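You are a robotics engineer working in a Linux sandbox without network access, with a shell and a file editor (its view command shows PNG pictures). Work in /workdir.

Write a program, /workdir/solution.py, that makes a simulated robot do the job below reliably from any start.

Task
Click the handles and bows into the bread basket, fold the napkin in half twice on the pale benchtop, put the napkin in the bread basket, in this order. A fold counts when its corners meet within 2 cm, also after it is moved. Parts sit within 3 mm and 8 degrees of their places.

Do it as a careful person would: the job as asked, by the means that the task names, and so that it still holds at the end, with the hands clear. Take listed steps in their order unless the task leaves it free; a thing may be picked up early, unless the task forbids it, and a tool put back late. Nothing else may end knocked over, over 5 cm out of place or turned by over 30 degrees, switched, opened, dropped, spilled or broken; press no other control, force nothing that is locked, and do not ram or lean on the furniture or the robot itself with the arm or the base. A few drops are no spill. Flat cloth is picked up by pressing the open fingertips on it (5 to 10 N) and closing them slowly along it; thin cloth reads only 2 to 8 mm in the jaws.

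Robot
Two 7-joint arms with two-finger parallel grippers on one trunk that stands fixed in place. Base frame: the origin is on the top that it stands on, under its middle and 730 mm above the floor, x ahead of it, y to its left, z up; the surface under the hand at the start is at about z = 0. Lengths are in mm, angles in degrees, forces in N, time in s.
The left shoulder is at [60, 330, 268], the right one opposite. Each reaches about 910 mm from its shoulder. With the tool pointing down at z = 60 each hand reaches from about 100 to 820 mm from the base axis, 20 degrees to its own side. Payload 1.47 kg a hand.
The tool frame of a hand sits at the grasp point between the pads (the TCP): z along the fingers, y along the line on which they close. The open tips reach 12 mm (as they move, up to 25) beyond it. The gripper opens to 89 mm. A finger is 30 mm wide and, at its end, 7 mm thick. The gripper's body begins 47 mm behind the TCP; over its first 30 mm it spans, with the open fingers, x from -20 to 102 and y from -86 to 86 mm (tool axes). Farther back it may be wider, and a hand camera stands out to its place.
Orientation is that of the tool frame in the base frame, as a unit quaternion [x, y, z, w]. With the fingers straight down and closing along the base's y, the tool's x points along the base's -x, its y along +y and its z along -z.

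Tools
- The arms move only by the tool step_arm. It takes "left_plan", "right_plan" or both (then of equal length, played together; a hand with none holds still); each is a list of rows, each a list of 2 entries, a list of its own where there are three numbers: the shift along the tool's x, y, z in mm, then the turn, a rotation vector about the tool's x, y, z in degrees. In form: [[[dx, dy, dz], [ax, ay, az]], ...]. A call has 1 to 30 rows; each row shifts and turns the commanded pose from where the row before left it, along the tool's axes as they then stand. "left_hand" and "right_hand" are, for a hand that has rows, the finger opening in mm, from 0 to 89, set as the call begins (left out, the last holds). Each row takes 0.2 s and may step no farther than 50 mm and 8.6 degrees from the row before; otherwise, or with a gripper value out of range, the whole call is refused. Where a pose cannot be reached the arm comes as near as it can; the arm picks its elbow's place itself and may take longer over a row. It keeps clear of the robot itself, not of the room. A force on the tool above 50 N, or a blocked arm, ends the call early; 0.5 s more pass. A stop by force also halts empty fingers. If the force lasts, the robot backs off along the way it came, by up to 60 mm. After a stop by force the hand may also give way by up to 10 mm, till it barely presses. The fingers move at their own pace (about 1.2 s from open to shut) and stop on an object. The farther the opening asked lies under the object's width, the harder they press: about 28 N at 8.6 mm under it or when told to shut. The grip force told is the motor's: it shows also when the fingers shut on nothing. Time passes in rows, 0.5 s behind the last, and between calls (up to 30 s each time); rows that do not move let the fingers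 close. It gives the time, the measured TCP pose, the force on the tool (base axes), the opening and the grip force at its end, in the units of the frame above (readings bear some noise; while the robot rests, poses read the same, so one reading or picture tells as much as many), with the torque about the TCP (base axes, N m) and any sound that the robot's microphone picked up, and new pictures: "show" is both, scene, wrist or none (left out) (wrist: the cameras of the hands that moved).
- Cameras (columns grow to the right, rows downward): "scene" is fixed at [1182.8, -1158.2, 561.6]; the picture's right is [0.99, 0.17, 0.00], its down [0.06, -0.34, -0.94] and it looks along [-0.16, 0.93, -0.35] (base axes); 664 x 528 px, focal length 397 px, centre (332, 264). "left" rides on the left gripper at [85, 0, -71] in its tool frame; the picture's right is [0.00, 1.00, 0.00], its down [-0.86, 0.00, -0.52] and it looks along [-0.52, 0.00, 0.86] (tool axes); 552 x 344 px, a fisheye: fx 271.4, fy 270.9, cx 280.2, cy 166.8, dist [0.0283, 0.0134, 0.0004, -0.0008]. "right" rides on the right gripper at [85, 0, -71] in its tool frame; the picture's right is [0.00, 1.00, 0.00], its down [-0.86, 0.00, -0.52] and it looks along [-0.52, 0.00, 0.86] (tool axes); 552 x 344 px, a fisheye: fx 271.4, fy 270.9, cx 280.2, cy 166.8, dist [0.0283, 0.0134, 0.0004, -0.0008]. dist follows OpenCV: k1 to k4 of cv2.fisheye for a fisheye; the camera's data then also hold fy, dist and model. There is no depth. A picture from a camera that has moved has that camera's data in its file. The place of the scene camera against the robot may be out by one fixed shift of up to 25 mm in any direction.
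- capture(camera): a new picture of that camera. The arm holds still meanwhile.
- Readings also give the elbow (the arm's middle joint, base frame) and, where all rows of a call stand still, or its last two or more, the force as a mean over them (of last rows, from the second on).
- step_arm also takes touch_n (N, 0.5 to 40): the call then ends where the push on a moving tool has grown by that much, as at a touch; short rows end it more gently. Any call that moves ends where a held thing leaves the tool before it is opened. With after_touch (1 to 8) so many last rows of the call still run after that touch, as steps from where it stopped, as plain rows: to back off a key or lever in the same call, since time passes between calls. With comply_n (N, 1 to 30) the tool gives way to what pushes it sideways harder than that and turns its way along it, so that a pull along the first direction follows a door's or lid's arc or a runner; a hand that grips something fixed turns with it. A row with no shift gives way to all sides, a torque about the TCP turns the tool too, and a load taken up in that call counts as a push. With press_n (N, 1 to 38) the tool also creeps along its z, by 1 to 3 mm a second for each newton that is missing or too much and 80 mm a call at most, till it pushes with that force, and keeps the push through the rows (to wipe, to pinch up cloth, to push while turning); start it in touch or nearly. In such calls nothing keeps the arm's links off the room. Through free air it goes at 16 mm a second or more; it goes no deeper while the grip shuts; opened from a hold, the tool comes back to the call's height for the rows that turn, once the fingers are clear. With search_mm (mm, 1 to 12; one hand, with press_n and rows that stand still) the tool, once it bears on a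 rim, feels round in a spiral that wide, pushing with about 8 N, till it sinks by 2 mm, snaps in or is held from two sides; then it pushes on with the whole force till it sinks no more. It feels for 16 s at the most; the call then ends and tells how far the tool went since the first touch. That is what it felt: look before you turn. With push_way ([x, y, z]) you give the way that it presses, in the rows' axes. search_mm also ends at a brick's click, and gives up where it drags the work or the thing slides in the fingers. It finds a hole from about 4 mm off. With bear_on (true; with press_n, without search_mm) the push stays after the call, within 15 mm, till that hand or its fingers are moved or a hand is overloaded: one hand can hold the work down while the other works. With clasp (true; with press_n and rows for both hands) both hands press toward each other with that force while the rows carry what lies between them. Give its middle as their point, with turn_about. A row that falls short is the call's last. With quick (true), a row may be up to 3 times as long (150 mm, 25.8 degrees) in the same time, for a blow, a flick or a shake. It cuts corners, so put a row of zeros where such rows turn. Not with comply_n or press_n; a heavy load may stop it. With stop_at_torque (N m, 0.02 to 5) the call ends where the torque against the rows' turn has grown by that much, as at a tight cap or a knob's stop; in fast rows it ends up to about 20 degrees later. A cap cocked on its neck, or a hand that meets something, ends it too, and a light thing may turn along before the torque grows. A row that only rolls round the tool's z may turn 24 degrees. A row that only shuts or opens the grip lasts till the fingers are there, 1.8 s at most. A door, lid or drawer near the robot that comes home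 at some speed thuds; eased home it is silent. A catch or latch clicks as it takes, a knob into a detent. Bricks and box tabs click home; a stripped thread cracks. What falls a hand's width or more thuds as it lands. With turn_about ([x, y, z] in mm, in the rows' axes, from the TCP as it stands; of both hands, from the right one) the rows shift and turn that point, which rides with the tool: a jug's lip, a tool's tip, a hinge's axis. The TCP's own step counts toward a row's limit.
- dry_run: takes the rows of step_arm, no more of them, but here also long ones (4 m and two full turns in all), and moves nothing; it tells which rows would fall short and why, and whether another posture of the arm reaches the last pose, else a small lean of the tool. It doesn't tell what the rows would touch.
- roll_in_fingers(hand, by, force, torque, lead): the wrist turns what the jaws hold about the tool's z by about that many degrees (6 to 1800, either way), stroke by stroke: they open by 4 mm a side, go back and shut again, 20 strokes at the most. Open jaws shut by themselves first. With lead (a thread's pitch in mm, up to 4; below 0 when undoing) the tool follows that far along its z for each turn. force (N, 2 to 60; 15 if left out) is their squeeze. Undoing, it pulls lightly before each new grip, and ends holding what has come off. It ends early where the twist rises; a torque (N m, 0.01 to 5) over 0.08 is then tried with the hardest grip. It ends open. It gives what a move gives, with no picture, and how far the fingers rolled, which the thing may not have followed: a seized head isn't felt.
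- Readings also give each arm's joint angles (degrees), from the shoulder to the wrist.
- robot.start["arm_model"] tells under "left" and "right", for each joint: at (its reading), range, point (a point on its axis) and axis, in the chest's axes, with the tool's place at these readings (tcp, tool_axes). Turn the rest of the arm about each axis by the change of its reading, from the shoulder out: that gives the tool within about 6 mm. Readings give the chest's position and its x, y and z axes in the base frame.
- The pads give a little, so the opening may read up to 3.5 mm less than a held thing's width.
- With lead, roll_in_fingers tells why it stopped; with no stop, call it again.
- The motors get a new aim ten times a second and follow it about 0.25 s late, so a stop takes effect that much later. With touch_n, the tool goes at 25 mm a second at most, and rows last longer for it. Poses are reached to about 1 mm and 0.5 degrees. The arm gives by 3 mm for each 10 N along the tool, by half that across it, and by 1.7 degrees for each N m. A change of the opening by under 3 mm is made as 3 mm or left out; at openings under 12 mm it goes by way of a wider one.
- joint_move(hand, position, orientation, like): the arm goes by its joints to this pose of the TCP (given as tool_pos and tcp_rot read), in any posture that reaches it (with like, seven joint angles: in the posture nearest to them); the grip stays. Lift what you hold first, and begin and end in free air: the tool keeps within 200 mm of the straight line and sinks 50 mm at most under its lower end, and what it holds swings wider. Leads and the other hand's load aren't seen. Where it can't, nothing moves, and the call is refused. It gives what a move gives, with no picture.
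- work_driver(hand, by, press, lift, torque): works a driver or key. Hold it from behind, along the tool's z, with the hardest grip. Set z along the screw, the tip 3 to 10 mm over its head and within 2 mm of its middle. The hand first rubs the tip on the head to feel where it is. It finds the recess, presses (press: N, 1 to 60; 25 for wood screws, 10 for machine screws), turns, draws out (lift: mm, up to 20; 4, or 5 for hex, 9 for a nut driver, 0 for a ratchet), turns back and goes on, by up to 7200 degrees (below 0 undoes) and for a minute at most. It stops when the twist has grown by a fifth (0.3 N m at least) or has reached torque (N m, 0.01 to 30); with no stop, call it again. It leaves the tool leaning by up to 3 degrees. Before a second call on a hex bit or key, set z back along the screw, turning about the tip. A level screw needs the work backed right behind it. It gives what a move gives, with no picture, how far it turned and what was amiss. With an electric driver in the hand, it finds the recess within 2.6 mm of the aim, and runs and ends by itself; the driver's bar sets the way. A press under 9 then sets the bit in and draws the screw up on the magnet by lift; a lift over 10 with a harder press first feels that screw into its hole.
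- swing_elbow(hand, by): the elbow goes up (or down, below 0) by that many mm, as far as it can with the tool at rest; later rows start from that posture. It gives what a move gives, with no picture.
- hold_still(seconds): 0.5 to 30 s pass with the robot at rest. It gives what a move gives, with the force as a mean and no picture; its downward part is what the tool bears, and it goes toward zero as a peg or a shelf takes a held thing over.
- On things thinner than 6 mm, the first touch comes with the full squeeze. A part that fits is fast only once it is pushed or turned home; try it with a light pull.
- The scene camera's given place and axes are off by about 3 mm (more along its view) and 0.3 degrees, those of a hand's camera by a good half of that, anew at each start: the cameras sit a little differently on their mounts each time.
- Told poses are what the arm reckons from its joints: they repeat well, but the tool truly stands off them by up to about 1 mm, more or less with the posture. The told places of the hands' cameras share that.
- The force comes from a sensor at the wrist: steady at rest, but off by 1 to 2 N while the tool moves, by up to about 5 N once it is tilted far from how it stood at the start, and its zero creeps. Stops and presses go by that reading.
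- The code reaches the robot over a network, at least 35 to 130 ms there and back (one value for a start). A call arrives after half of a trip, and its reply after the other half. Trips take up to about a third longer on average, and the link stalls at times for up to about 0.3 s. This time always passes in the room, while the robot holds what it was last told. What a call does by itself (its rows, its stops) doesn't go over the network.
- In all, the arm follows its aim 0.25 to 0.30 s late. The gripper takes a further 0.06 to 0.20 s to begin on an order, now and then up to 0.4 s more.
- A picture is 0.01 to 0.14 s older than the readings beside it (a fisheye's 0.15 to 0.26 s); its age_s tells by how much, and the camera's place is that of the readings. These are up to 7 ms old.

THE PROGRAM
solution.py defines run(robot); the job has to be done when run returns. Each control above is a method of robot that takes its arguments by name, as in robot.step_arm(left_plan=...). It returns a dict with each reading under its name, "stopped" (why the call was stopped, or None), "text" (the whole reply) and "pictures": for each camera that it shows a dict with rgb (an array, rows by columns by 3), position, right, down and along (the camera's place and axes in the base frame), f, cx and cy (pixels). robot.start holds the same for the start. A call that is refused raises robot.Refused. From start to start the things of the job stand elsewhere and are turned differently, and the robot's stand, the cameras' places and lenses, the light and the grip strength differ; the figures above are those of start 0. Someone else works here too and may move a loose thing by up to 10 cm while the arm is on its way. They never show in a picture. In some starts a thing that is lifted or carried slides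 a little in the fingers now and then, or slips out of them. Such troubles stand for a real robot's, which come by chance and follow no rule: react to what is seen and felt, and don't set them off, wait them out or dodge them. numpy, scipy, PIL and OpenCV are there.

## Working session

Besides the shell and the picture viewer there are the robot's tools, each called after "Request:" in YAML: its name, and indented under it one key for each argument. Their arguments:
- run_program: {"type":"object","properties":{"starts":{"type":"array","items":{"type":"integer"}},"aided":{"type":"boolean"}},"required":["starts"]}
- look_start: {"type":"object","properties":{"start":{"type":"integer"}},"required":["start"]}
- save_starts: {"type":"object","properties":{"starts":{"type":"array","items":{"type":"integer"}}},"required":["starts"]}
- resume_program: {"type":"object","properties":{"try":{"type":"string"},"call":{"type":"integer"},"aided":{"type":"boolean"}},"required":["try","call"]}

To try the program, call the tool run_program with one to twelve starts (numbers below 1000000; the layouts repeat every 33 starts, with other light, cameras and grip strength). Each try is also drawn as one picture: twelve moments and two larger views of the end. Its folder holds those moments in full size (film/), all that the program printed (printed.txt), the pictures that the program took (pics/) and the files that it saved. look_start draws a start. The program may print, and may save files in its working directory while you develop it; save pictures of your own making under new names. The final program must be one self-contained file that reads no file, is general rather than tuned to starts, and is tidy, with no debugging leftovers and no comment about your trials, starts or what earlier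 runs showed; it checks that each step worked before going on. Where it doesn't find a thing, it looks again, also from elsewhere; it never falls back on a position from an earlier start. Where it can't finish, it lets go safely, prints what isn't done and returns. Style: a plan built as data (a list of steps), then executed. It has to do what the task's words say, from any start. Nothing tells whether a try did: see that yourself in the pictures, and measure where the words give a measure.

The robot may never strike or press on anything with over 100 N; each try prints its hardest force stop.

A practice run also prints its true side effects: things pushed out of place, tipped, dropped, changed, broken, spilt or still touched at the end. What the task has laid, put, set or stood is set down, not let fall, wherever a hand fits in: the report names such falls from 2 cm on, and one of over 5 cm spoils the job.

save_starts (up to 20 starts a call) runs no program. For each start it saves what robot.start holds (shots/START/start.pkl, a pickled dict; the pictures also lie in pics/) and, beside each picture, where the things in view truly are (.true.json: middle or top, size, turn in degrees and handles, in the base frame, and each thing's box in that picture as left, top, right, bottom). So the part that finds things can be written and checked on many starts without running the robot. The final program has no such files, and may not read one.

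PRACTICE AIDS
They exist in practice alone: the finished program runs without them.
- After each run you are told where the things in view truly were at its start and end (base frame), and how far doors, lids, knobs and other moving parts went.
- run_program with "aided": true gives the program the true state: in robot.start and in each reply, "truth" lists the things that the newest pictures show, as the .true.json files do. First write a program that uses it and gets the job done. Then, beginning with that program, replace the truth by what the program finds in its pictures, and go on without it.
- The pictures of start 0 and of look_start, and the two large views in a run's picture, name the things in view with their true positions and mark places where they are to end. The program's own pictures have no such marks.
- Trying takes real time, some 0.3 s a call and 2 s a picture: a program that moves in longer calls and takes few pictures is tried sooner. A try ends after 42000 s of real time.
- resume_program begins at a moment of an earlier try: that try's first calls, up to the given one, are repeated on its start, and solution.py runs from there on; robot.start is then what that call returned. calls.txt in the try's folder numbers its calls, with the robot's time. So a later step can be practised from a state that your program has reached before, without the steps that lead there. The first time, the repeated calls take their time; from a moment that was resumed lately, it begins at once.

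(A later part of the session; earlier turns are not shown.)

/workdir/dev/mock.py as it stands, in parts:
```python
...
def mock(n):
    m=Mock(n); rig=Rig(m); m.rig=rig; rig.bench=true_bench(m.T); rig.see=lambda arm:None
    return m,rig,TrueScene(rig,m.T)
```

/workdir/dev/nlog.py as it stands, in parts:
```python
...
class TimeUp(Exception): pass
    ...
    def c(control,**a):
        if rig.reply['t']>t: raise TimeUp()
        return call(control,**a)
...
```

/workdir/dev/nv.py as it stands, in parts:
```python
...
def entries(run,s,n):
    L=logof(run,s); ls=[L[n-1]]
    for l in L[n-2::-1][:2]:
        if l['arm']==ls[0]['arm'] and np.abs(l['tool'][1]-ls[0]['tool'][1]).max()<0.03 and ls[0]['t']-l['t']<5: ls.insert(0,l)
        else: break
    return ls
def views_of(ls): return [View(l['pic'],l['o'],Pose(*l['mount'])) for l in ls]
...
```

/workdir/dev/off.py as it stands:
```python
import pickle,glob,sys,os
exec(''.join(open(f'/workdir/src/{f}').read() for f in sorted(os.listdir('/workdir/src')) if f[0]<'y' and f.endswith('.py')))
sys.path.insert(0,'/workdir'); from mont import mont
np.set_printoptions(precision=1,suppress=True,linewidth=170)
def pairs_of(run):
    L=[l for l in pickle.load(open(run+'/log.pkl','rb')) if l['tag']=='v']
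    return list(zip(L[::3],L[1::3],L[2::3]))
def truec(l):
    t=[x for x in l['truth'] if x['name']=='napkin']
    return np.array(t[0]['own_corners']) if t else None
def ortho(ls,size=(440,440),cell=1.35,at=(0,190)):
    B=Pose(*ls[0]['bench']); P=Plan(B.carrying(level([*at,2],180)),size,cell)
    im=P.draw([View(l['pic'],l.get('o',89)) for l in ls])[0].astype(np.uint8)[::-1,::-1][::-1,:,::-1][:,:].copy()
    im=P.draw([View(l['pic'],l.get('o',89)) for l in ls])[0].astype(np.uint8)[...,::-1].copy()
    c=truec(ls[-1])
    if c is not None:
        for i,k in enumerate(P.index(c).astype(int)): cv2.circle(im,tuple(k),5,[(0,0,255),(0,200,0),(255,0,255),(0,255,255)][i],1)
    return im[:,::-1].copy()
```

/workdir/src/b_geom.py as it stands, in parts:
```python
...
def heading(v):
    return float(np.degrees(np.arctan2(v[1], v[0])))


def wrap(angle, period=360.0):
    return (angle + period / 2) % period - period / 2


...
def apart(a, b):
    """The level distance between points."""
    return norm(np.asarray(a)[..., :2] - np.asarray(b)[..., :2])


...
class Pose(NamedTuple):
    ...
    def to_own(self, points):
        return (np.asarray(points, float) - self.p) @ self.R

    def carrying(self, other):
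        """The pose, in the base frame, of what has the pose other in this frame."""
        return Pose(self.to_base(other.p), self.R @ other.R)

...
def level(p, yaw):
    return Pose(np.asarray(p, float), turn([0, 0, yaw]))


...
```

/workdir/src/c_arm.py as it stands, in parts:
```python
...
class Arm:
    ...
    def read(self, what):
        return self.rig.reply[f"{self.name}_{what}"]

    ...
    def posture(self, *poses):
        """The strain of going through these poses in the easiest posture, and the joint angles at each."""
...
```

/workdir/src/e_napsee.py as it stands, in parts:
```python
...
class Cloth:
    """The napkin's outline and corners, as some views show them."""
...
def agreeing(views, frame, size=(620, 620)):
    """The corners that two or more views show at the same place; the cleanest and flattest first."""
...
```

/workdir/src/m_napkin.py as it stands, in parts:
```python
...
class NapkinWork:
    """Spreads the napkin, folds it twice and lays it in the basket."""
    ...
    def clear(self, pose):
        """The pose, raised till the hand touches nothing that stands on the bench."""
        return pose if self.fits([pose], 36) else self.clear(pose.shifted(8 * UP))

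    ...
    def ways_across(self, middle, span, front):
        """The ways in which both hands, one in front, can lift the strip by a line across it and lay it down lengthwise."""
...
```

```bash
cd /workdir && cat > /tmp/s7.py <<'E'
exec(open('/workdir/dev/nv.py').read())
for s,n in[(146,101),(136,148),(136,151)]:
    ls=entries(118,s,n); vs=views_of(ls); c=truec(ls[-1]); B=Pose(*ls[0]['bench']); yaw=heading(B.R[:,0]); fr=level(c.mean(0)*[1,1,0],yaw)
    cl=Cloth(vs,fr); cs=sorted([k for k in agreeing(vs,fr) if B.to_own(k.p)[1]<150],key=lambda k:-B.to_own(k.p)[0]); left,right=cs; along=heading(left.p-right.p)
    print(s,n,left.parity,right.parity,round(apart(left.p,right.p)),round(wrap(left.inward-along-135)),round(wrap(right.inward-along-45)),round(wrap(along-yaw)),apart(np.linspace(left.p,right.p,20)[:,None],cl.outline).min(1).max().round(),left.score,right.score)
E
cat > /tmp/f4.py <<'E'
exec(open('/workdir/dev/mock.py').read())
m,rig,scene=mock(14); B=rig.bench; N=NapkinWork(scene); rig.flip_cost=6; st=rig.strain; seen=[]
def strain(paths):
    if len(seen)<3:
        seen.append(1)
        for a,p in paths.items(): print(a.name,[round(min(a.strain(x),99)) for x in p],round(min(a.strain(*p),99)),[round(min(a.strain(*p[:i]),99)) for i in range(2,len(p))],(q:=a.posture(*p)[1]) and np.degrees(q[0]).round())
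    return st(paths)
rig.strain=strain
for u,v in((-14,92),(0,96)): seen.clear(); print(len(N.ways_across(B.carrying(level([u,v,0],0)),136,rig.arms[0])))
E
python3 /tmp/s7.py & python3 /tmp/f4.py > /tmp/o1; wait; cat /tmp/o1
```

```text
146 101 0 0 288 -4 4 13 6.0 0.9286215633885561 0.9673708
136 148 1 1 299 -2 5 -2 4.0 0.9481866 0.9683919388718554
136 151 1 1 302 -5 5 -2 7.0 0.9463016 0.9514367230398124
left [0, 0, 0, 1, 0, 0, 0, 0, 0, 0] 1 [0, 0, 1, 1, 1, 1, 1, 1] [49. 33. -0. 85. -0. 62. 49.]
right [5, 5, 6, 3, 4, 4, 5, 5, 4, 4] 13 [6, 8, 13, 13, 13, 13, 13, 13] [ -43.  -14.   36.  142. -169.  -49.  -15.]
left [0, 0, 0, 1, 0, 0, 0, 0, 0, 99] 99 [0, 0, 1, 1, 1, 1, 1, 1] None
right [5, 5, 6, 3, 2, 2, 3, 5, 6, 7] 13 [6, 8, 13, 13, 13, 13, 13, 13] [ -43.  -14.   36.  142. -169.  -49.  -15.]
left [0, 0, 0, 1, 2, 1, 0, 0, 0, 0] 2 [0, 0, 1, 2, 2, 2, 2, 2] [49. 33. -0. 85. -0. 62. 49.]
right [5, 5, 6, 3, 4, 4, 5, 5, 5, 4] 13 [6, 8, 13, 13, 13, 13, 13, 13] [ -43.  -14.   36.  142. -169.  -49.  -15.]
0
left [0, 0, 0, 0, 0, 2, 0, 0, 0, 0] 2 [0, 0, 0, 0, 2, 2, 2, 2] [48. 30. -0. 90. -0. 61. 48.]
right [6, 5, 6, 3, 4, 5, 5, 4, 4, 3] 6 [6, 6, 6, 6, 6, 6, 6, 6] [  16.  -50.  -15.  168.  -13.   61. -167.]
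left [0, 0, 0, 0, 0, 0, 0, 0, 0, 99] 99 [0, 0, 0, 0, 0, 0, 0, 0] None
right [6, 5, 6, 3, 2, 2, 3, 4, 6, 7] 7 [6, 6, 6, 6, 6, 6, 6, 6] [  15.  -50.  -13.  168.  -12.   61. -168.]
left [0, 0, 0, 0, 1, 1, 1, 1, 0, 0] 1 [0, 0, 0, 1, 1, 1, 1, 1] [48. 30. -0. 90. -0. 61. 48.]
right [6, 5, 6, 3, 4, 4, 5, 5, 5, 4] 6 [6, 6, 6, 6, 6, 6, 6, 6] [  16.  -50.  -15.  168.  -13.   61. -167.]
6
```

```bash
cd /workdir && wc -l src/*.py && cat src/m_napkin.py | head -420
```

```text
    14 src/a_head.py
   113 src/b_geom.py
   419 src/c_arm.py
   105 src/d_view.py
   163 src/e_napsee.py
    86 src/f_things.py
   137 src/g_bow.py
   226 src/h_scene.py
   418 src/k_parts.py
   542 src/m_napkin.py
    45 src/x_steps.py
     8 src/z_run.py
  2276 total
# ---------------------------------------------------------------- handling the napkin

NARROW_PINCH = 32         # takes the top layer
WIDE_PINCH = 58           # takes all layers
PLEAT = 1.4, 13           # what the jaws read on a pleat, at least and at most
INSET = 16                # of a pinch at a corner: from one hem ...
LIP = 25                  # ... and from the hem that its ridge runs along
HEM_SPAN = 280            # between two hands that hold the ends of a hem
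LONGEST_SPAN = 350
OPEN, BUNDLED = 0.68, 0.4      # shares of its area that the napkin covers: at least, when it lies open, and at most, as a bundle
# Ways of the hands, as depths from the bench's edge and heights. Drawn over the edge, a hem can't tuck under.
LAYING_OUT = [(130, 300), (70, 380), (-25, 350), (-25, 230), (90, 195), (240, 115), (287, 50)]
DANGLING = [(130, 370), (70, 370), (200, 340), (280, 200), (300, 50)]
FOLDING = [(90, 200), (-25, 195), (-25, 132), (45, 118), (140, 52), (160, 36)]
# Ways along a line, as distances and heights.
FOLDING_AGAIN = [(-110, 195), (-110, 175), (-60, 150), (0, 110), (70, 52), (100, 38)]
OVER_THE_RIM = [(-160, 215), (-160, 150), (-90, 135), (-10, 105), (35, 55), (52, 40)]
LANDING_GAIN = 3          # by which the upper half comes to reach past the lower one as they bend on to the bench


class OutOfReach(Setback):
    """No way was found to begin a move, and nothing has been touched."""


class Pinch(NamedTuple):
    p: np.ndarray
    ridge: float          # heading of the pleat; it forms best along the weave
    width: float = NARROW_PINCH

    def poses(self):
        return [Pose(at_height(self.p, tip_depth(self.width)), pointing(self.ridge + flip)) for flip in (0, 180)]


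class Hold(NamedTuple):
    """How the napkin hangs between both hands."""
    facings: dict         # of the hands' cameras, from the bench's length
    span: float


def tilted(pose, vector):
    """The pose turned about the shut fingertips."""
    tip = pose.to_base([0, 0, tip_depth(0)])
    return Pose(tip + turn(vector) @ (pose.p - tip), turn(vector) @ pose.R)


def drawn_along(line, grip, stops):
    """The poses, at some stops along the x axis of a frame, of a hand that has a pose in that frame."""
    return [line.carrying(grip.shifted([x, 0, 0]).lifted_to(z)) for x, z in stops]


class NapkinWork:
    """Spreads the napkin, folds it twice and lays it in the basket."""

    def __init__(self, scene):
        self.scene, self.rig = scene, scene.rig
        self.left, self.right = self.rig.arms
        self.cloth = self.hem = None
        self.nose = self.loose = None          # once it is folded: the headings of its last fold and of its loose corners
        self.made, self.hangs = [], 0          # the moves toward opening it, and how often it has hung from both hands in vain
        self.spent = []                        # where the last hand let go while the other held on

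    @property
    def free_arms(self):
        return [arm for arm in self.rig.arms if not arm.stays]

    @property
    def keeper(self):
        return next((arm for arm in self.rig.arms if arm.stays), None)

    def look(self, distance=420, shifts=in_a_row(-100, 0, 100)):
        """Finds the napkin as it lies now, with a hand that doesn't hold it; gives the views."""
        for place in self.scene.places(self.scene.napkin_at):
            with contextlib.suppress(Setback):
                for farther in (0, 40, 90):
                    views = self.rig.look(place, distance + farther, shifts, self.free_arms)
                    self.cloth = Cloth(views, level(place, self.scene.yaw))
                    self.scene.napkin_at = place = at_height(self.cloth.middle, 0)
                    if self.cloth.whole or self.keeper:
                        break
                return views
            if self.keeper:
                break
        raise Setback("the napkin is nowhere to be seen")

    def find_corners(self):
        """Looks at the napkin, and once more at each tip in front that fewer than two views show."""
        views, area = self.look(), self.scene.area
        if self.keeper and self.cloth.cover > OPEN:
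            return []
        for tip in self.cloth.tips():
            patch = Plan(level(tip, 0), (40, 40), 10).points
            if area.to_own(tip)[1] < area.to_own(self.cloth.middle)[1] and sum(view.shows(patch) for view in views) < 2:
                with contextlib.suppress(Setback):
                    views += self.rig.look(tip, 330, in_a_row(-60, 60), self.free_arms)
        self.cloth = Cloth(views, self.cloth.plan.frame)
        return agreeing(views, self.cloth.plan.frame)

    # ---- pinching

    def gather(self, grips, width, to=0):
        """Presses the open fingertips on the cloth, draws them together and eases off."""
        rig = self.rig
        rig.play({arm: [STILL] for arm in grips}, opening=width)
        rig.glide_all({arm: [pose.lifted_to(tip_depth(width) - 8)] for arm, pose in grips.items()}, stride=5, touch_n=4)
        rig.play({arm: [STILL] * 4 for arm in grips}, press_n=7)
        rig.play({arm: [STILL] * 2 for arm in grips}, opening=to, press_n=7)
        rig.glide_all({arm: [pose.lifted_to(arm.pose.p[2] + 9)] for arm, pose in grips.items()})

    def pinch(self, arm, pose, width):
        for wider in (0, 8, 16):
            self.rig.reach(arm, pose.shifted(35 * UP), opening=width + wider)
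            self.gather({arm: pose}, width + wider)
            if PLEAT[0] <= arm.opening < PLEAT[1]:
                return
            self.let_go([arm], width, rise=20)
        raise Setback("the fingers did not get hold of the napkin")

    def pinch_both_layers(self, grips):
        """A pleat that is first gathered loosely takes the lower layer up with it."""
        self.gather(grips, 40, to=14)
        self.gather(grips, 44)

    def carry(self, paths, stride=22, **options):
        stopped = self.rig.glide_all(paths, stride=stride, **options)
        if min(arm.opening for arm in paths) < EMPTY:
            raise Setback("the napkin has left the fingers")
        if stopped and "touch_n" not in options:
            raise Setback(f"the napkin could not be carried: {stopped}")

    def let_go(self, arms, opening=34, rise=70):
        for _ in range(3):
            self.rig.play({arm: [STILL] * 2 for arm in arms}, opening=opening)
            if min(arm.opening for arm in arms) > opening - 6:
                break
            self.rig.glide_all({arm: [arm.pose.shifted(8 * UP)] for arm in arms})
        self.rig.glide_all({arm: [arm.pose.shifted(-rise * arm.pose.R[:, 2])] for arm in arms}, stride=20)
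        for arm in arms:
            arm.stays = False

    def put_down(self):
        """Gets the empty hands out of the way, lays whatever hangs from the fingers on the bench and lets go."""
        rig, area = self.rig, self.scene.area
        for arm in rig.arms:
            arm.stays = EMPTY < arm.opening < 15
        for arm in rig.arms:
            with contextlib.suppress(Setback):
                rig.park(arm)
        holding = [arm for arm in rig.arms if arm.stays]
        if holding:
            aside, depth, z = area.to_own(np.mean([arm.pose.p for arm in holding], 0))
            if z > 140 or depth < 20:
                self.scene.napkin_at = area.to_base([0, 160, 0])
                shift = area.R @ [np.clip(aside, -90, 90) - aside, 240 - depth, 0]
                rig.glide_all({arm: [arm.pose.lifted_to(max(z, 240)), arm.pose.shifted(shift / 2).lifted_to(220)] for arm in holding}, stride=22)
                rig.glide_all({arm: [self.clear(arm.pose.shifted(shift / 2).lifted_to(60))] for arm in holding}, stride=5, touch_n=12)
            self.let_go(holding)

    def clear(self, pose):
        """The pose, raised till the hand touches nothing that stands on the bench."""
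        return pose if self.fits([pose], 36) else self.clear(pose.shifted(8 * UP))

    def fits(self, poses, opening):
        """Whether the hand touches nothing in these poses but the bench or the basket's floor."""
        poses = [pose.lifted_to(max(pose.p[2], 35)) if self.scene.basket_gap(pose.p) < 0 else pose for pose in poses]
        return all(room(pose, opening, self.rig.boxes) > 5 for pose in poses)

    # ---- with one hand

    def take_single(self, pinches, route):
        """Takes the napkin at the handiest of some pinches, given with their costs; route yields ways on, with theirs."""
        def ways(pinch):
            for arm, pose in itertools.product(self.rig.arms, pinch.poses()):
                if self.fits([pose], pinch.width) and np.isfinite(arm.strain(pose)):
                    yield from cheapest((cost + arm.strain(pose.lifted_to(LOW_TRAVEL_Z), pose, *onward), (arm, pinch, pose, onward))
                                        for cost, onward in route(arm, pose) if self.fits(between(pose, *onward), 30))[:1]

        for _, (arm, pinch, pose, onward) in best_first(pinches, ways):
            if self.rig.try_travel(arm, pose, *onward):
                self.pinch(arm, pose, pinch.width)
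                return arm, onward
        raise OutOfReach("no hand can take the napkin where it lies")

    def draw_out(self, ends):
        """Draws a bundle by its nearest end to where both hands get at it, no part of it past the bench's edge, and holds on."""
        area = self.scene.area
        front = area.to_own(self.cloth.outline)[:, 1].min()

        def route(arm, pose):
            depth = max(50, area.to_own(pose.p)[1] - front + 25)
            for (cost, aside), twist in itertools.product(enumerate((125, 70)), (0, 45, -45)):
                end = Pose(area.to_base([aside * arm.side, depth, 50]), turn([0, 0, twist]) @ pose.R)
                yield 2 * cost + abs(twist) / 45, [pose.lifted_to(65), end]

        pinches = [(area.to_own(end.p)[1] / 25 + end.doubt / 3, end.pinch(self.cloth.middle)) for end in ends]
        arm, onward = self.take_single(pinches, route)
        self.carry({arm: onward})
        self.scene.napkin_at = onward[1].p + 150 * unit(onward[0].p - onward[1].p)
        arm.stays, self.spent = True, []

    def draw_aside(self):
        """Draws the open napkin by a front corner, away from what keeps a hand off the other one."""
        def goal(p):
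            return self.scene.area.to_base([130 * np.sign(self.scene.area.to_own(p)[0]), 55, 45])

        pinches = [(-apart(pinch.p, goal(pinch.p)) / 5, pinch) for pinch in hem_pinches(self.hem)]
        arm, onward = self.take_single([(cost, pinch) for cost, pinch in pinches if cost < -3],
                                       lambda arm, pose: [(0, [pose.lifted_to(45), Pose(goal(pose.p), pose.R)])])
        self.lay({arm: onward}, 1)

    def dangle(self, ends):
        """Hangs the napkin from its top layer alone, so that folds and tangles fall out, and lays it down as a plain bundle."""
        def route(arm, pose):
            facing = heading(-pose.R[:, 0]) - self.scene.yaw
            for span, twist in itertools.product((40, 160), (0, 90, -90)):
                yield span / 100 + abs(twist) / 45, [pose.lifted_to(300), *self.track(arm, facing + twist, span, DANGLING)]

        def cost(end):
            return end.doubt if self.loose is None else abs(wrap(heading(end.p - self.cloth.middle) - self.loose)) / 10

        pinches = [(cost(end), end.pinch(self.cloth.middle, deeper=25)) for end in ends]
        arm, onward = self.take_single(pinches + [(15, self.cloth.pinch_near(self.cloth.middle))], route)
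        self.loose, self.hangs, self.scene.napkin_at = None, 0, self.scene.area.to_base([0, 170, 0])
        self.lay({arm: onward}, 3)

    # ---- with both hands

    def eased(self, arm, pose, axis):
        """The pose, leant about an axis as far as eases the arm; upright where the fingertips are near the bench."""
        leant = {lean: tilted(pose, lean * axis) for lean in (range(-45, 46, 15) if pose.p[2] > 40 else [0])}
        return next(best_first([(2 + (lean / 28) ** 2, lean) for lean in leant],
                               lambda lean: [(min(arm.strain(leant[lean]), 1e3) - 2, leant[lean])]))[1]

    def track(self, arm, facing, span, stops):
        """A hand's poses through some depths and heights over the work area."""
        area = self.scene.area
        poses = [area.carrying(Pose(np.array([arm.side * span / 2, depth, z]), pointing(facing))) for depth, z in stops]
        return [self.clear(self.eased(arm, pose, area.R[:, 0])) for pose in poses]

    def abreast(self, hold, stops):
        return {arm: self.track(arm, hold.facings[arm], hold.span, stops) for arm in self.rig.arms}

    def ways_abreast(self, grips, stops, wrings):
        """Yields the costs, paths and holds with which both hands can go from some grips through some stops."""
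        arms = self.rig.arms
        left, right = (grips[arm][0].p for arm in arms)
        twist, span, middle = wrap(self.scene.yaw - heading(left - right)), apart(left, right), (left + right) / 2
        centre, halfway = at_height((middle + self.scene.area.to_base([0, stops[0][0], 0])) / 2, 0), turn([0, 0, twist / 2])

        def ways(option):
            arm, pose, wring = option
            facing = 90 * round(wrap(heading(-pose.R[:, 0]) + twist - self.scene.yaw) / 90) + wring
            path = [pose, pose.lifted_to(LOW_TRAVEL_Z), Pose(centre + halfway @ at_height(pose.p - middle, 200), halfway @ pose.R),
                    *self.track(arm, facing, span - abs(wring) / 6, stops[:1]), *self.track(arm, facing, max(span, 260), stops[1:])]
            return [(arm.strain(*path), (abs(wring) / 20, path, facing))]

        options = [[(abs(wring) / 20, (arm, pose, wring)) for pose in grips[arm] for wring in wrings
                    if self.fits([pose], NARROW_PINCH) and np.isfinite(arm.strain(pose))] for arm in arms]
        if abs(twist) < 135 and all(options):
            for pair in itertools.product(*(itertools.islice(best_first(some, ways), 2) for some in options)):
                costs, paths, facings = zip(*(found for _, found in pair))
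                yield sum(costs) + self.rig.strain(dict(zip(arms, paths))), dict(zip(arms, paths)), Hold(dict(zip(arms, facings)), span)

    def take_pair(self, choices, stops, wrings=(0,)):
        """Takes the napkin with both hands and lifts it. Each choice gives a cost and the pinches of the hands that are free."""
        rig = self.rig

        def ways(pinches):
            self.left.stays = self.right.stays = False
            grips = {arm: pinches[arm].poses() if arm in pinches else [arm.pose] for arm in rig.arms}
            return [(cost, (paths, hold, pinches)) for cost, paths, hold in self.ways_abreast(grips, stops, wrings) if cost < 30]

        def stand_over(arm, path):
            arm.stays = False
            arm.stays = any(rig.try_travel(arm, path[0].shifted(aside * arm.side * way(self.scene.yaw)).lifted_to(110), path[0].lifted_to(110),
                                           onward=path) for aside in (0, 70, 140))
            if arm.stays:
                rig.reach(arm, path[0].lifted_to(110))
            return arm.stays

        keepers = [arm.stays for arm in rig.arms]
        for _, (paths, hold, pinches) in itertools.islice(best_first(choices, ways), 6):
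            for order in itertools.permutations(sorted(pinches, key=lambda arm: arm.parked)):
                self.left.stays, self.right.stays = keepers
                if all(stand_over(arm, paths[arm]) for arm in order) and rig.can_glide({arm: path[:4] for arm, path in paths.items()}):
                    for arm in order:
                        self.pinch(arm, paths[arm][0], pinches[arm].width)
                    self.left.stays = self.right.stays = False
                    self.carry({arm: path[1:4] for arm, path in paths.items()}, stride=20)
                    return hold
        self.left.stays, self.right.stays = keepers
        raise OutOfReach("the two hands do not get at the napkin")

    def hang(self, choices):
        """Hangs the napkin taut between both hands and draws it onto the bench."""
        hold = self.take_pair(choices, LAYING_OUT, wrings=(0, 90, -90))
        self.loose, self.hangs, self.scene.napkin_at = None, self.hangs + 1, self.scene.area.to_base([0, 170, 0])
        self.carry(self.abreast(hold._replace(span=LONGEST_SPAN), LAYING_OUT[:1]), stride=5, touch_n=4)
        self.carry(self.abreast(hold._replace(span=apart(self.left.pose.p, self.right.pose.p) - 6), LAYING_OUT[1:]))

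    def hang_by_hem(self):
        self.hang([(0, dict(zip(self.rig.arms, hem_pinches(self.hem))))])
        self.let_go(self.rig.arms, 45)

    def hang_by_pair(self, pairs):
        """The hand with the thinner pleat holds on."""
        self.hang([(cost, dict(zip(self.rig.arms, pair))) for cost, pair in pairs])
        self.hand_over(max(self.rig.arms, key=lambda arm: arm.opening))

    def hang_on(self, pinches):
        keeper = self.keeper
        self.hang([(cost, {self.rig.other(keeper): pinch}) for cost, pinch in pinches])
        self.hand_over(keeper)

    def hand_over(self, giver):
        self.spent = [giver.pose.p]
        self.let_go([giver], 45)
        self.rig.other(giver).stays = True

    # ---- steps

    def next_moves(self, corners):
        """The moves that may open the napkin further as it lies, the best first, each with its arguments."""
        cover, ends = self.cloth.cover, loose_ends(self.cloth, corners, self.scene.area)
        is_open, drawn = cover > OPEN, self.draw_out in self.made[-2:]
        stuck = self.hangs >= (9 if self.hem else 5 if is_open else 3 if cover > BUNDLED else 1)
        if self.keeper:
            return [(self.hang_on, [] if is_open or stuck else next_pinches(ends, self.keeper.pose.p, self.spent)), (self.put_down,)]
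        neighbours, others = pinch_pairs(ends, is_open)
        if stuck or (self.loose is not None and not is_open):
            moves = []
        elif is_open:
            moves = [(self.hang_by_hem,), (self.draw_aside,)] if self.hem else []
            moves += [(self.hang_by_pair, neighbours)]
        elif drawn:
            moves = [(self.hang_by_pair, neighbours + others)]
        else:
            moves = [(self.hang_by_pair, neighbours), (self.draw_out, ends), (self.hang_by_pair, others)]
        return moves + [(self.dangle, ends)]

    def spread(self):
        """Hangs the napkin from corner after corner, till it has hung from a straight hem and shows the opposite one straight."""
        self.scene.forget_heap()
        self.rig.flip_cost = 6
        for _ in range(12):
            corners = self.find_corners()
            self.hem = front_hem(self.cloth, corners, self.scene.yaw) if self.cloth.cover > OPEN else None
            times = 1 if self.hem and is_neat(self.hem) else 3
            if self.hem and flat_behind(self.cloth, self.hem) and self.made[-times:] == times * [self.hang_by_hem]:
                return
            for move, *arguments in self.next_moves(corners):
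                with contextlib.suppress(OutOfReach):
                    move(*arguments)
                    self.made.append(move)
                    break
            else:
                break
        self.hem = None

    def check_spread(self):
        if not self.hem:
            raise Setback("the napkin would not open out")

    def fold_once(self):
        """Lifts the napkin by the ends of its centre line, so that the halves fall together, and lays it on its side."""
        self.made = []
        ends = [self.cloth.centre_line_end(*corners) for corners in (self.hem, self.hem[::-1])]
        pinches = [Pinch(p, heading(ends[0] - ends[1])) for p in ends]
        hold = self.take_pair([(0, dict(zip(self.rig.arms, pinches)))], FOLDING)
        self.loose, self.scene.napkin_at = self.scene.yaw - 90, self.scene.area.to_base([0, 95, 0])
        self.lay(self.abreast(hold, FOLDING), 3)

    def ways_across(self, middle, span, front):
        """The ways in which both hands, one in front, can lift the strip by a line across it and lay it down lengthwise."""
        def ways(option):
            about, twist, shift = option
            ahead = turned(middle, [0, 0, about])
            paths, line = {}, ahead.carrying(level([shift, 0, 0], twist))
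            for arm in self.rig.arms:
                side = 1 if (arm is front) == (about > 0) else -1
                grip = Pose(np.array([-LANDING_GAIN / 2, side * span / 2, tip_depth(40)]), pointing(-90 * side))
                pose = ahead.carrying(grip)
                aloft = [pose.lifted_to(195), *drawn_along(line, grip, FOLDING_AGAIN)]
                paths[arm] = [pose.shifted(100 * arm.side * middle.R[:, 0] + 20 * pose.R[:, 0]).lifted_to(LOW_TRAVEL_Z), pose.lifted_to(85), pose,
                              *(stop if arm.strain(stop) < 8 else self.eased(arm, stop, stop.R[:, 0]) for stop in aloft)]
            return [(self.rig.strain(paths), (paths, line))] if all(self.fits(path, 36) for path in paths.values()) else []

        options = [(abs(twist) / 20 + abs(shift) / 50, (about, twist, shift))
                   for about, twist, shift in itertools.product((0, 180), (0, 25, -25), (0, 45, -45))]
        return [found for _, found in itertools.islice(best_first(options, ways), 6)]

    def stand_across(self, middle, span):
        """Brings both hands to either side of a line across the strip; gives a way on that the robot can take."""
        rig = self.rig
        for front, back in itertools.permutations(rig.arms):
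            ways = self.ways_across(middle, span, front)
            first = ways[0][0] if ways else None
            with contextlib.suppress(Setback):
                if first and rig.try_travel(front, first[front][0], onward=first[front]):
                    rig.reach(front, first[front][0])
                    rig.swing_to(back, *first[back])
                    for paths, line in ways:
                        if rig.can_glide(paths):
                            return paths, line
        raise OutOfReach("the two hands do not get at the strip")

    def fold_again(self):
        """The same across the middle of the strip."""
        rig = self.rig
        strip, size = self.cloth.rectangle(self.scene.yaw)
        hems, crease = (self.cloth.halfway(strip.to_base([0, side * (size[1] / 2 - 25), 0]), heading(strip.R[:, 0])) for side in (-1, 1))
        middle = level(at_height((hems + crease) / 2, 0), heading(crease - hems) - 90)
        paths, line = self.stand_across(middle, size[1] - 23)
        rig.glide_all({arm: [path[1], path[2].lifted_to(45)] for arm, path in paths.items()}, opening=40)
        self.pinch_both_layers({arm: path[2] for arm, path in paths.items()})
        self.lay({arm: path[3:] for arm, path in paths.items()}, 3)
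        rig.glide_all({arm: [arm.pose.shifted(70 * arm.side * middle.R[:, 0]).lifted_to(LOW_TRAVEL_Z)] for arm in paths})
        self.scene.napkin_at, self.nose = line.to_base([20, 0, 0]), heading(line.R[:, 0])
        self.loose = heading(-line.R[:, 0] - np.sign(line.R[:, 1] @ middle.R[:, 1]) * line.R[:, 1])

    def put_in_basket(self):
```

```bash
cd /workdir && sed -n 420,542p src/m_napkin.py; cat src/x_steps.py src/z_run.py
```

```text
    def put_in_basket(self):
        """Takes the folded napkin by its last fold and draws it into the basket over the front rim."""
        self.scene.find_basket()
        self.look(330, in_a_row(-60, 60))
        square, size = self.cloth.rectangle(self.nose)
        line = self.scene.basket.carrying(level([0, 0, 0], 90))
        pinch = Pinch(square.to_base([size[0] / 2 - 27, 0, 0]), heading(square.R[:, 1]), WIDE_PINCH)

        def route(arm, pose):
            grip = Pose(np.zeros(3), square.R.T @ pose.R)
            yield 0, [pose.lifted_to(190), *drawn_along(line, grip.shifted(-15 * grip.R[:, 0]), OVER_THE_RIM)]

        arm, onward = self.take_single([(0, pinch)], route)
        self.scene.napkin_at, self.loose = line.p, self.loose + heading(line.R[:, 0]) - self.nose
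        self.lay({arm: onward}, 3)

    def lay(self, paths, pause):
        """Carries the hanging napkin along some paths, lets it come to rest after some of their poses, and lets go."""
        self.carry({arm: path[:pause] for arm, path in paths.items()}, stride=15)
        self.rig.play({arm: [STILL] * 3 for arm in paths})
        self.carry({arm: path[pause:] for arm, path in paths.items()}, stride=15)
        self.let_go(list(paths))

    def check_shape(self, length):
        """Makes sure that the napkin lies as a full rectangle: a layer out of line enlarges it or leaves a notch at the loose corners."""
        self.look(330, in_a_row(-60, 60))
        frame, size = self.cloth.rectangle(self.scene.yaw)
        corners = frame.to_base([(x * size[0] / 2, y * size[1] / 2, 0) for x in (-1, 1) for y in (-1, 1)])
        notch = max(apart(p, self.cloth.outline).min() for p in corners if unit(p - frame.p) @ way(self.loose) > 0.3)
        shares = size / [length, NAPKIN / 2]
        if shares.min() < 0.96 or shares.max() > 1.085 or notch > 8 or self.cloth.area < 0.88 * size.prod():
            raise Setback(f"the layers do not lie in line: the napkin measures {size.round()}, with a notch of {notch:.0f}")

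    def check_strip(self):
        self.check_shape(NAPKIN)

    def check_square(self):
        self.check_shape(NAPKIN / 2)

    def check_in_basket(self):
        self.scene.find_basket()
        self.check_square()
        if self.scene.basket_gap(self.cloth.outline).max() > -10:
            raise Setback("the napkin is not well inside the basket")


# ---------------------------------------------------------------- choosing where to take the napkin

class End(NamedTuple):
    """A corner of the napkin, or a tip of its outline that may hide one."""
    p: np.ndarray
    doubt: float
    corner: Corner = None
    tip_pinch: Pinch = None

    def pinch(self, toward, deeper=0):
        """At a corner, the pinch has its ridge along the hem that leads toward a place."""
        if self.corner is None:
            return self.tip_pinch
        side = 1 if wrap(heading(toward - self.p) - self.corner.inward) > 0 else -1
        along, inward = self.corner.inward + 45 * side, self.corner.inward - 45 * side
        return Pinch(self.p + (INSET + deeper) * way(along) + (LIP + deeper) * way(inward), along)


def loose_ends(cloth, corners, area):
    ends = [End(corner.p, 100 * max(0, 0.975 - corner.score), corner) for corner in corners[:4]]
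    ends += [End(p, 9, None, cloth.pinch_near(p)) for p in cloth.tips() if all(apart(p, end.p) > 50 for end in ends)]
    return [end for end in ends if area.to_own(end.pinch(cloth.middle).p)[1] > 15]


def pinch_pairs(ends, is_open):
    """Pairs of pinches with their costs: those at what seem to be neighbouring corners, and the others.

    A bundle has opposite corners at its two ends, and their neighbours along its sides."""
    neighbours, others = [], []
    for a, b in itertools.permutations(ends, 2):
        alike = a.corner and b.corner and a.corner.parity == b.corner.parity
        least, most = (190, 335) if is_open else (110, 255)
        if apart(a.p, b.p) > least:
            (others if alike or apart(a.p, b.p) > most else neighbours).append((a.doubt + b.doubt, (a.pinch(b.p), b.pinch(a.p))))
    return neighbours, [(cost + 15, pair) for cost, pair in others]


def next_pinches(ends, held, spent):
    """Pinches, with their costs, for a hand to join the one that holds on.

    After a hang, a corner lies free at the far end; a bundle that has been drawn out has them along its sides."""
    def cost(end):
        far = min(apart(end.p, p) for p in [held] + spent)
        if spent:
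            return end.doubt + max(0, HEM_SPAN - far) / 15 if far > 80 and apart(end.p, held) > 160 else np.inf
        return end.doubt + 15 * (far > 235) if far > 110 else np.inf

    return [(cost(end), end.pinch(held)) for end in ends]


def front_hem(cloth, corners, yaw):
    """The left and the right corner, as seen from the bulk of the cloth, of the hem in front, if that lies straight."""
    for left, right in itertools.permutations(corners, 2):
        along = heading(left.p - right.p)
        if (left.parity != right.parity and abs(apart(left.p, right.p) - NAPKIN) < 24 and min(left.score, right.score) > 0.92
                and max(abs(wrap(left.inward - along - 135)), abs(wrap(right.inward - along - 45)), abs(wrap(along - yaw)) / 2) < 20
                and apart(np.linspace(left.p, right.p, 20)[:, None], cloth.outline).min(1).max() < 25):
            return left, right
    return None


def hem_pinches(hem):
    return [End(corner.p, 0, corner).pinch(other.p) for corner, other in (hem, hem[::-1])]


def is_neat(hem):
    """Whether neither corner of a hem curls up."""
    return apart(hem[0].p, hem[1].p) > NAPKIN - 3 and min(corner.score for corner in hem) > 0.95


def flat_behind(cloth, hem):
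    """Whether a good half of the napkin lies flat and whole behind a hem."""
    left, right = (corner.p for corner in hem)
    frame, half = level((left + right) / 2, heading(left - right)), apart(left, right) / 2
    rim = frame.to_base([(side * half, depth, 0) for side in (1, -1) for depth in range(0, 220, 20)] + [(x, 0, 0) for x in range(-120, 121, 40)])
    return cloth.cover > 0.8 and half > NAPKIN / 2 - 6 and apart(rim[:, None], cloth.outline).min(1).max() < 18

# ---------------------------------------------------------------- the plan

class Step(NamedTuple):
    goal: str
    work: Callable        # does the step
    check: Callable       # raises Setback if the result isn't right
    recover: Callable     # frees the hands after a setback
    tries: int
    back: int = 0         # how many steps to go back after a setback


def make_plan(scene, parts, napkin):
    return [
        Step("find the things on the bench", scene.survey, scene.check_found, parts.let_go, tries=3),
        *[Step(f"click in the {seat.name}", functools.partial(parts.click_in, seat),
               functools.partial(parts.check_clicked, seat), parts.recover, tries=16) for seat in SEATS],
        Step("spread the napkin", napkin.spread, napkin.check_spread, napkin.put_down, tries=12),
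        Step("fold the napkin in half", napkin.fold_once, napkin.check_strip, napkin.put_down, tries=6, back=1),
        Step("fold it in half again", napkin.fold_again, napkin.check_square, napkin.put_down, tries=5, back=2),
        Step("lay it in the basket", napkin.put_in_basket, napkin.check_in_basket, napkin.put_down, tries=3, back=3),
    ]


def execute(rig, plan):
    """Works through the steps; gives those that remain undone."""
    index, setbacks = 0, [0] * len(plan)
    while index < len(plan):
        step = plan[index]
        rig.begin_try(again=setbacks[index] > 0)
        try:
            step.work()
            step.check()
            print(f"done: {step.goal}")
            index += 1
        except Setback as setback:
            print(f"setback ({step.goal}): {setback}")
            with contextlib.suppress(Setback):
                step.recover()
            setbacks[index] += 1
            if setbacks[index] >= step.tries:
                break
            index -= step.back
    return plan[index:]


def run(robot):
    scene = Scene(Rig(robot))
    parts, napkin = PartsWork(scene), NapkinWork(scene)
    undone = execute(scene.rig, make_plan(scene, parts, napkin))
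    if undone:
        with contextlib.suppress(Setback):
            parts.let_go()
        print("not done: " + "; ".join(step.goal for step in undone))
```

```bash
cd /workdir && cat src/e_napsee.py; grep -n "def front_hem" -A40 src/*.py | head -5; ls src
```

```text
# ---------------------------------------------------------------- seeing the napkin

NAPKIN = 306              # its side
CHECKS = 32               # of its gingham, along a side
CHECK = NAPKIN / CHECKS


class Corner(NamedTuple):
    p: np.ndarray
    inward: float         # heading of the line that halves it
    parity: int           # neighbouring corners differ in it
    score: float


class Cloth:
    """The napkin's outline and corners, as some views show them."""

    def __init__(self, views, frame, size=(620, 620), cell=1.5):
        self.plan = plan = Plan(frame.lifted_to(2), size, cell)
        rgb, self.seen = plan.draw(views)
        blue = blur(log_ratio(rgb, 2, 0), 0.7)
        dots = np.where(plan.grow(self.seen, -4), blur(blue, 2.5 / cell) - blur(blue, 7 / cell), 0)
        lit = rgb.sum(-1) > 0.22 * np.median(rgb.sum(-1)[self.seen])
        dots = lit & (dots > 0.07) & (blue > np.median(blue[self.seen]) + 0.05) & (log_ratio(rgb, 2, 1) > -0.05)
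        dots &= ~plan.grow(log_ratio(rgb, 0, 1) > np.median(log_ratio(rgb, 0, 1)[self.seen]) + 0.3, 7)
        core = largest(plan.grow(plan.grow(plan.grow(dots, 14), -26), 12))
        if core.sum() * cell ** 2 < 6000:
            raise Setback("the napkin is not in view")
        ring = plan.grow(core, 45) & ~plan.grow(core, 20) & self.seen & lit
        bench, dark = np.median(blue[ring]), np.percentile(blue[core], 88)
        self.tone = np.where(self.seen & lit & plan.grow(core, 25), (blue - bench) / (dark - bench), 0).clip(0, 1.1)
        pale = np.percentile(self.tone[plan.grow(core, -5)], 12)
        mask = largest(plan.grow(plan.grow((self.tone > max(0.55 * pale, 0.07)) | core, -3), 3))
        self.mask = ndimage.binary_fill_holes(plan.grow(plan.grow(mask, 8), -8))
        contour = max(cv2.findContours(self.mask.astype(np.uint8), cv2.RETR_EXTERNAL, cv2.CHAIN_APPROX_NONE)[0], key=len)
        self.outline = plan.place(contour[:, 0])
        self.area = self.mask.sum() * cell ** 2
        self.cover = self.area / NAPKIN ** 2
        self.middle = plan.points[self.mask].mean(0)
        self.whole = self.seen[plan.grow(self.mask, 8)].all() and not self.mask[[0, -1]].any() and not self.mask[:, [0, -1]].any()

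    def values(self, image, points):
        column, row = np.moveaxis(self.plan.index(points), -1, 0)
        return ndimage.map_coordinates(image.astype(float), [row, column], order=1)

    def count_checks(self, start, end):
        """Points along the weave, and a count that goes up by one with each check and is whole on the lines between them."""
        along = np.arange(apart(start, end))
        band = level(start, heading(end - start)).to_base(np.dstack(np.broadcast_arrays(along[:, None], np.arange(-9, 10), 0)))
        tone = self.values(self.tone, band).mean(1)[5:-5]
        wave = (tone - ndimage.gaussian_filter1d(tone, CHECK)) * np.exp(-1j * np.pi * along[5:-5] / CHECK)
        phase = np.unwrap(np.angle(ndimage.gaussian_filter1d(wave, CHECK, mode="constant")))
        return band[:, 9], along / CHECK + np.pad(phase[7:-7], 12, mode="edge") / np.pi + 0.5

    def centre_line_end(self, corner, neighbour):
        """The point of the centre line, by the count of the checks, near the side that leaves a hem at this corner."""
        along = unit(neighbour.p - corner.p)
        depth = np.cross(UP, along) * np.sign(np.cross(along, way(corner.inward))[2])
        rim = self.outline[apart(self.outline, corner.p + NAPKIN / 2 * depth).argmin()]
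        start = corner.p + 22 * along
        points, count = self.count_checks(start, start + 190 * unit(at_height(rim - corner.p, 0)))
        return points[np.abs(count - round(count[0]) - CHECKS / 2).argmin()]

    def halfway(self, point, yaw):
        """The point on the line between checks that halves the napkin along a heading through a point."""
        line = point + np.outer(range(-200, 200), way(yaw))
        points, count = self.count_checks(*line[self.values(self.mask, line) > 0.5][[0, -1]])
        return points[np.abs(count - round(count[[0, -1]].mean())).argmin()]

    def tips(self):
        """The points of the outline that jut out."""
        reach = apart(self.outline, self.middle)
        return self.outline[reach == ndimage.maximum_filter1d(reach, 60, mode="wrap")]

    def rectangle(self, yaw):
        """The pose and size of the tightest rectangle round the napkin, with its x axis near a heading."""
        def extent(angle):
            own = level([0, 0, 0], angle).to_own(self.outline)[:, :2]
            return np.percentile(own, 4, 0), np.percentile(own, 96, 0)

        angle = min(yaw + np.arange(-45, 45, 0.5), key=lambda angle: np.subtract(*extent(angle)).prod())
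        low, high = extent(angle)
        return level(turn([0, 0, angle]) @ at_height((low + high) / 2, 0), angle), high - low

    def pinch_near(self, point):
        """A pinch near a point of the rim, with its ridge along the weave; where there is room, well clear of all hems."""
        for depth in (40, 22):
            inner = self.plan.points[self.plan.grow(self.mask, -depth)]
            if len(inner):
                p = inner[apart(inner, point).argmin()]
                if apart(p, point) < 1.7 * depth:
                    break
        down, across = np.gradient(blur(self.tone, 1))
        near = apart(self.plan.points, p) < 22
        weave = np.degrees(np.angle(((across + 1j * down)[near] ** 4).sum())) / 4 + heading(self.plan.frame.R[:, 0])
        rim = heading(self.outline[apart(self.outline, p).argmin()] - p) + 90
        return Pinch(at_height(p, 0), rim + wrap(weave - rim, 90))

    def corners(self):
        """The places where the outline and the checks look like a corner of the napkin, best first."""
        plan, reach = self.plan, round(30 / self.plan.cell)
        image = (np.sqrt(self.tone) * 0.5 + self.mask * 0.25 + self.tone * 0.25).astype(np.float32)
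        x, y = np.meshgrid(*[np.arange(-reach, reach + 1) * plan.cell] * 2)
        best, kind = np.zeros(image.shape, np.float32), np.zeros(image.shape + (2,), int)
        padded = np.pad(image, reach)
        for angle, phases in itertools.product(range(0, 360, 8), itertools.product((0, 1), (0, 1))):
            sides = [x * way(angle + a)[0] + y * way(angle + a)[1] for a in (-45, 45)]
            a, b = ((side // CHECK + phase + 1) % 2 for side, phase in zip(sides, phases))
            model = blur((0.5 + 0.1 * (a + b) + 0.3 * a * b) * (sides[0] > 0) * (sides[1] > 0), 1.6 / plan.cell)
            weight = np.exp(-(np.hypot(sides[0] - 6, sides[1] - 6) / 21) ** 4).astype(np.float32)
            weight /= weight.sum()
            model = model - (model * weight).sum()
            if phases == (0, 0):
                mean = cv2.matchTemplate(padded, weight, cv2.TM_CCORR)
                spread = np.sqrt(np.maximum(cv2.matchTemplate(padded ** 2, weight, cv2.TM_CCORR) - mean ** 2, 0.01))
            match = cv2.matchTemplate(padded, model * weight, cv2.TM_CCORR) / spread / np.sqrt((model ** 2 * weight).sum())
            kind[match > best] = angle, sum(phases) % 2
            best = np.maximum(best, match)
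        best[~plan.grow(plan.grow(self.seen, -10) & self.mask, 8)] = 0
        peaks = np.argwhere((best == ndimage.maximum_filter(best, 2 * reach + 1)) & (best > 0.7))
        found = [Corner(plan.points[r, c], heading(plan.frame.R[:, 0]) + kind[r, c, 0], kind[r, c, 1], best[r, c]) for r, c in peaks]
        return sorted(found, key=lambda corner: -corner.score)


def meeting(eyes, points):
    """The point nearest to the lines from some eyes through some points, and how far it misses them."""
    across = [np.eye(3) - np.outer(ray, ray) for ray in unit(np.array(points) - eyes)]
    p = np.linalg.solve(sum(across), sum(A @ eye for A, eye in zip(across, eyes)))
    return p, max(norm(A @ (p - eye)) for A, eye in zip(across, eyes))


def cloth_height(views, p):
    """How high the cloth lies at a place: there its checks agree best between the views."""
    patch = Plan(level(at_height(p, 0), 0), (28, 28), 1).points

    def likeness(z):
        images = [log_ratio(view.sample(patch + z * UP), 2, 0).ravel() for view in views if view.shows(patch + z * UP)]
        matches = [unit(a - a.mean()) @ unit(b - b.mean()) for a, b in itertools.combinations(images, 2)]
        return np.mean(matches or [-1])

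    return max(range(-4, 40), key=likeness)


def agreeing(views, frame, size=(620, 620)):
    """The corners that two or more views show at the same place; the cleanest and flattest first."""
    sightings, found = [], []
    for view in views:
        with contextlib.suppress(Setback):
            sightings += [(corner, view.eye.p) for corner in Cloth([view], frame, size).corners()]
    for first, _ in sorted(sightings, key=lambda sighting: -sighting[0].score):
        same = [(corner, eye) for corner, eye in sightings if corner.parity == first.parity
                and corner.score > first.score - 0.05 and abs(wrap(corner.inward - first.inward)) < 20 and apart(corner.p, first.p) < 18]
        if len(same) > 1 and all(apart(first.p, corner.p) > 25 for corner in found):
            corners, eyes = zip(*same)
            p, miss = meeting(np.array(eyes), [corner.p for corner in corners])
            inward = first.inward + np.mean([wrap(corner.inward - first.inward) for corner in corners])
            score = np.mean([corner.score for corner in corners]) - 0.004 * max(0, p[2] - 5)
            if miss < 4 and score > 0.9:
                bulk = cloth_height(views, p + 40 * way(inward))
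                found.append(Corner(at_height(p, 0), inward, first.parity, score - 0.003 * max(0, bulk - 9)))
    return sorted(found, key=lambda corner: -corner.score)


src/m_napkin.py:516:def front_hem(cloth, corners, yaw):
src/m_napkin.py-517-    """The left and the right corner, as seen from the bulk of the cloth, of the hem in front, if that lies straight."""
src/m_napkin.py-518-    for left, right in itertools.permutations(corners, 2):
src/m_napkin.py-519-        along = heading(left.p - right.p)
src/m_napkin.py-520-        if (left.parity != right.parity and abs(apart(left.p, right.p) - NAPKIN) < 24 and min(left.score, right.score) > 0.92
a_head.py
b_geom.py
c_arm.py
d_view.py
e_napsee.py
f_things.py
g_bow.py
h_scene.py
k_parts.py
m_napkin.py
x_steps.py
z_run.py
```

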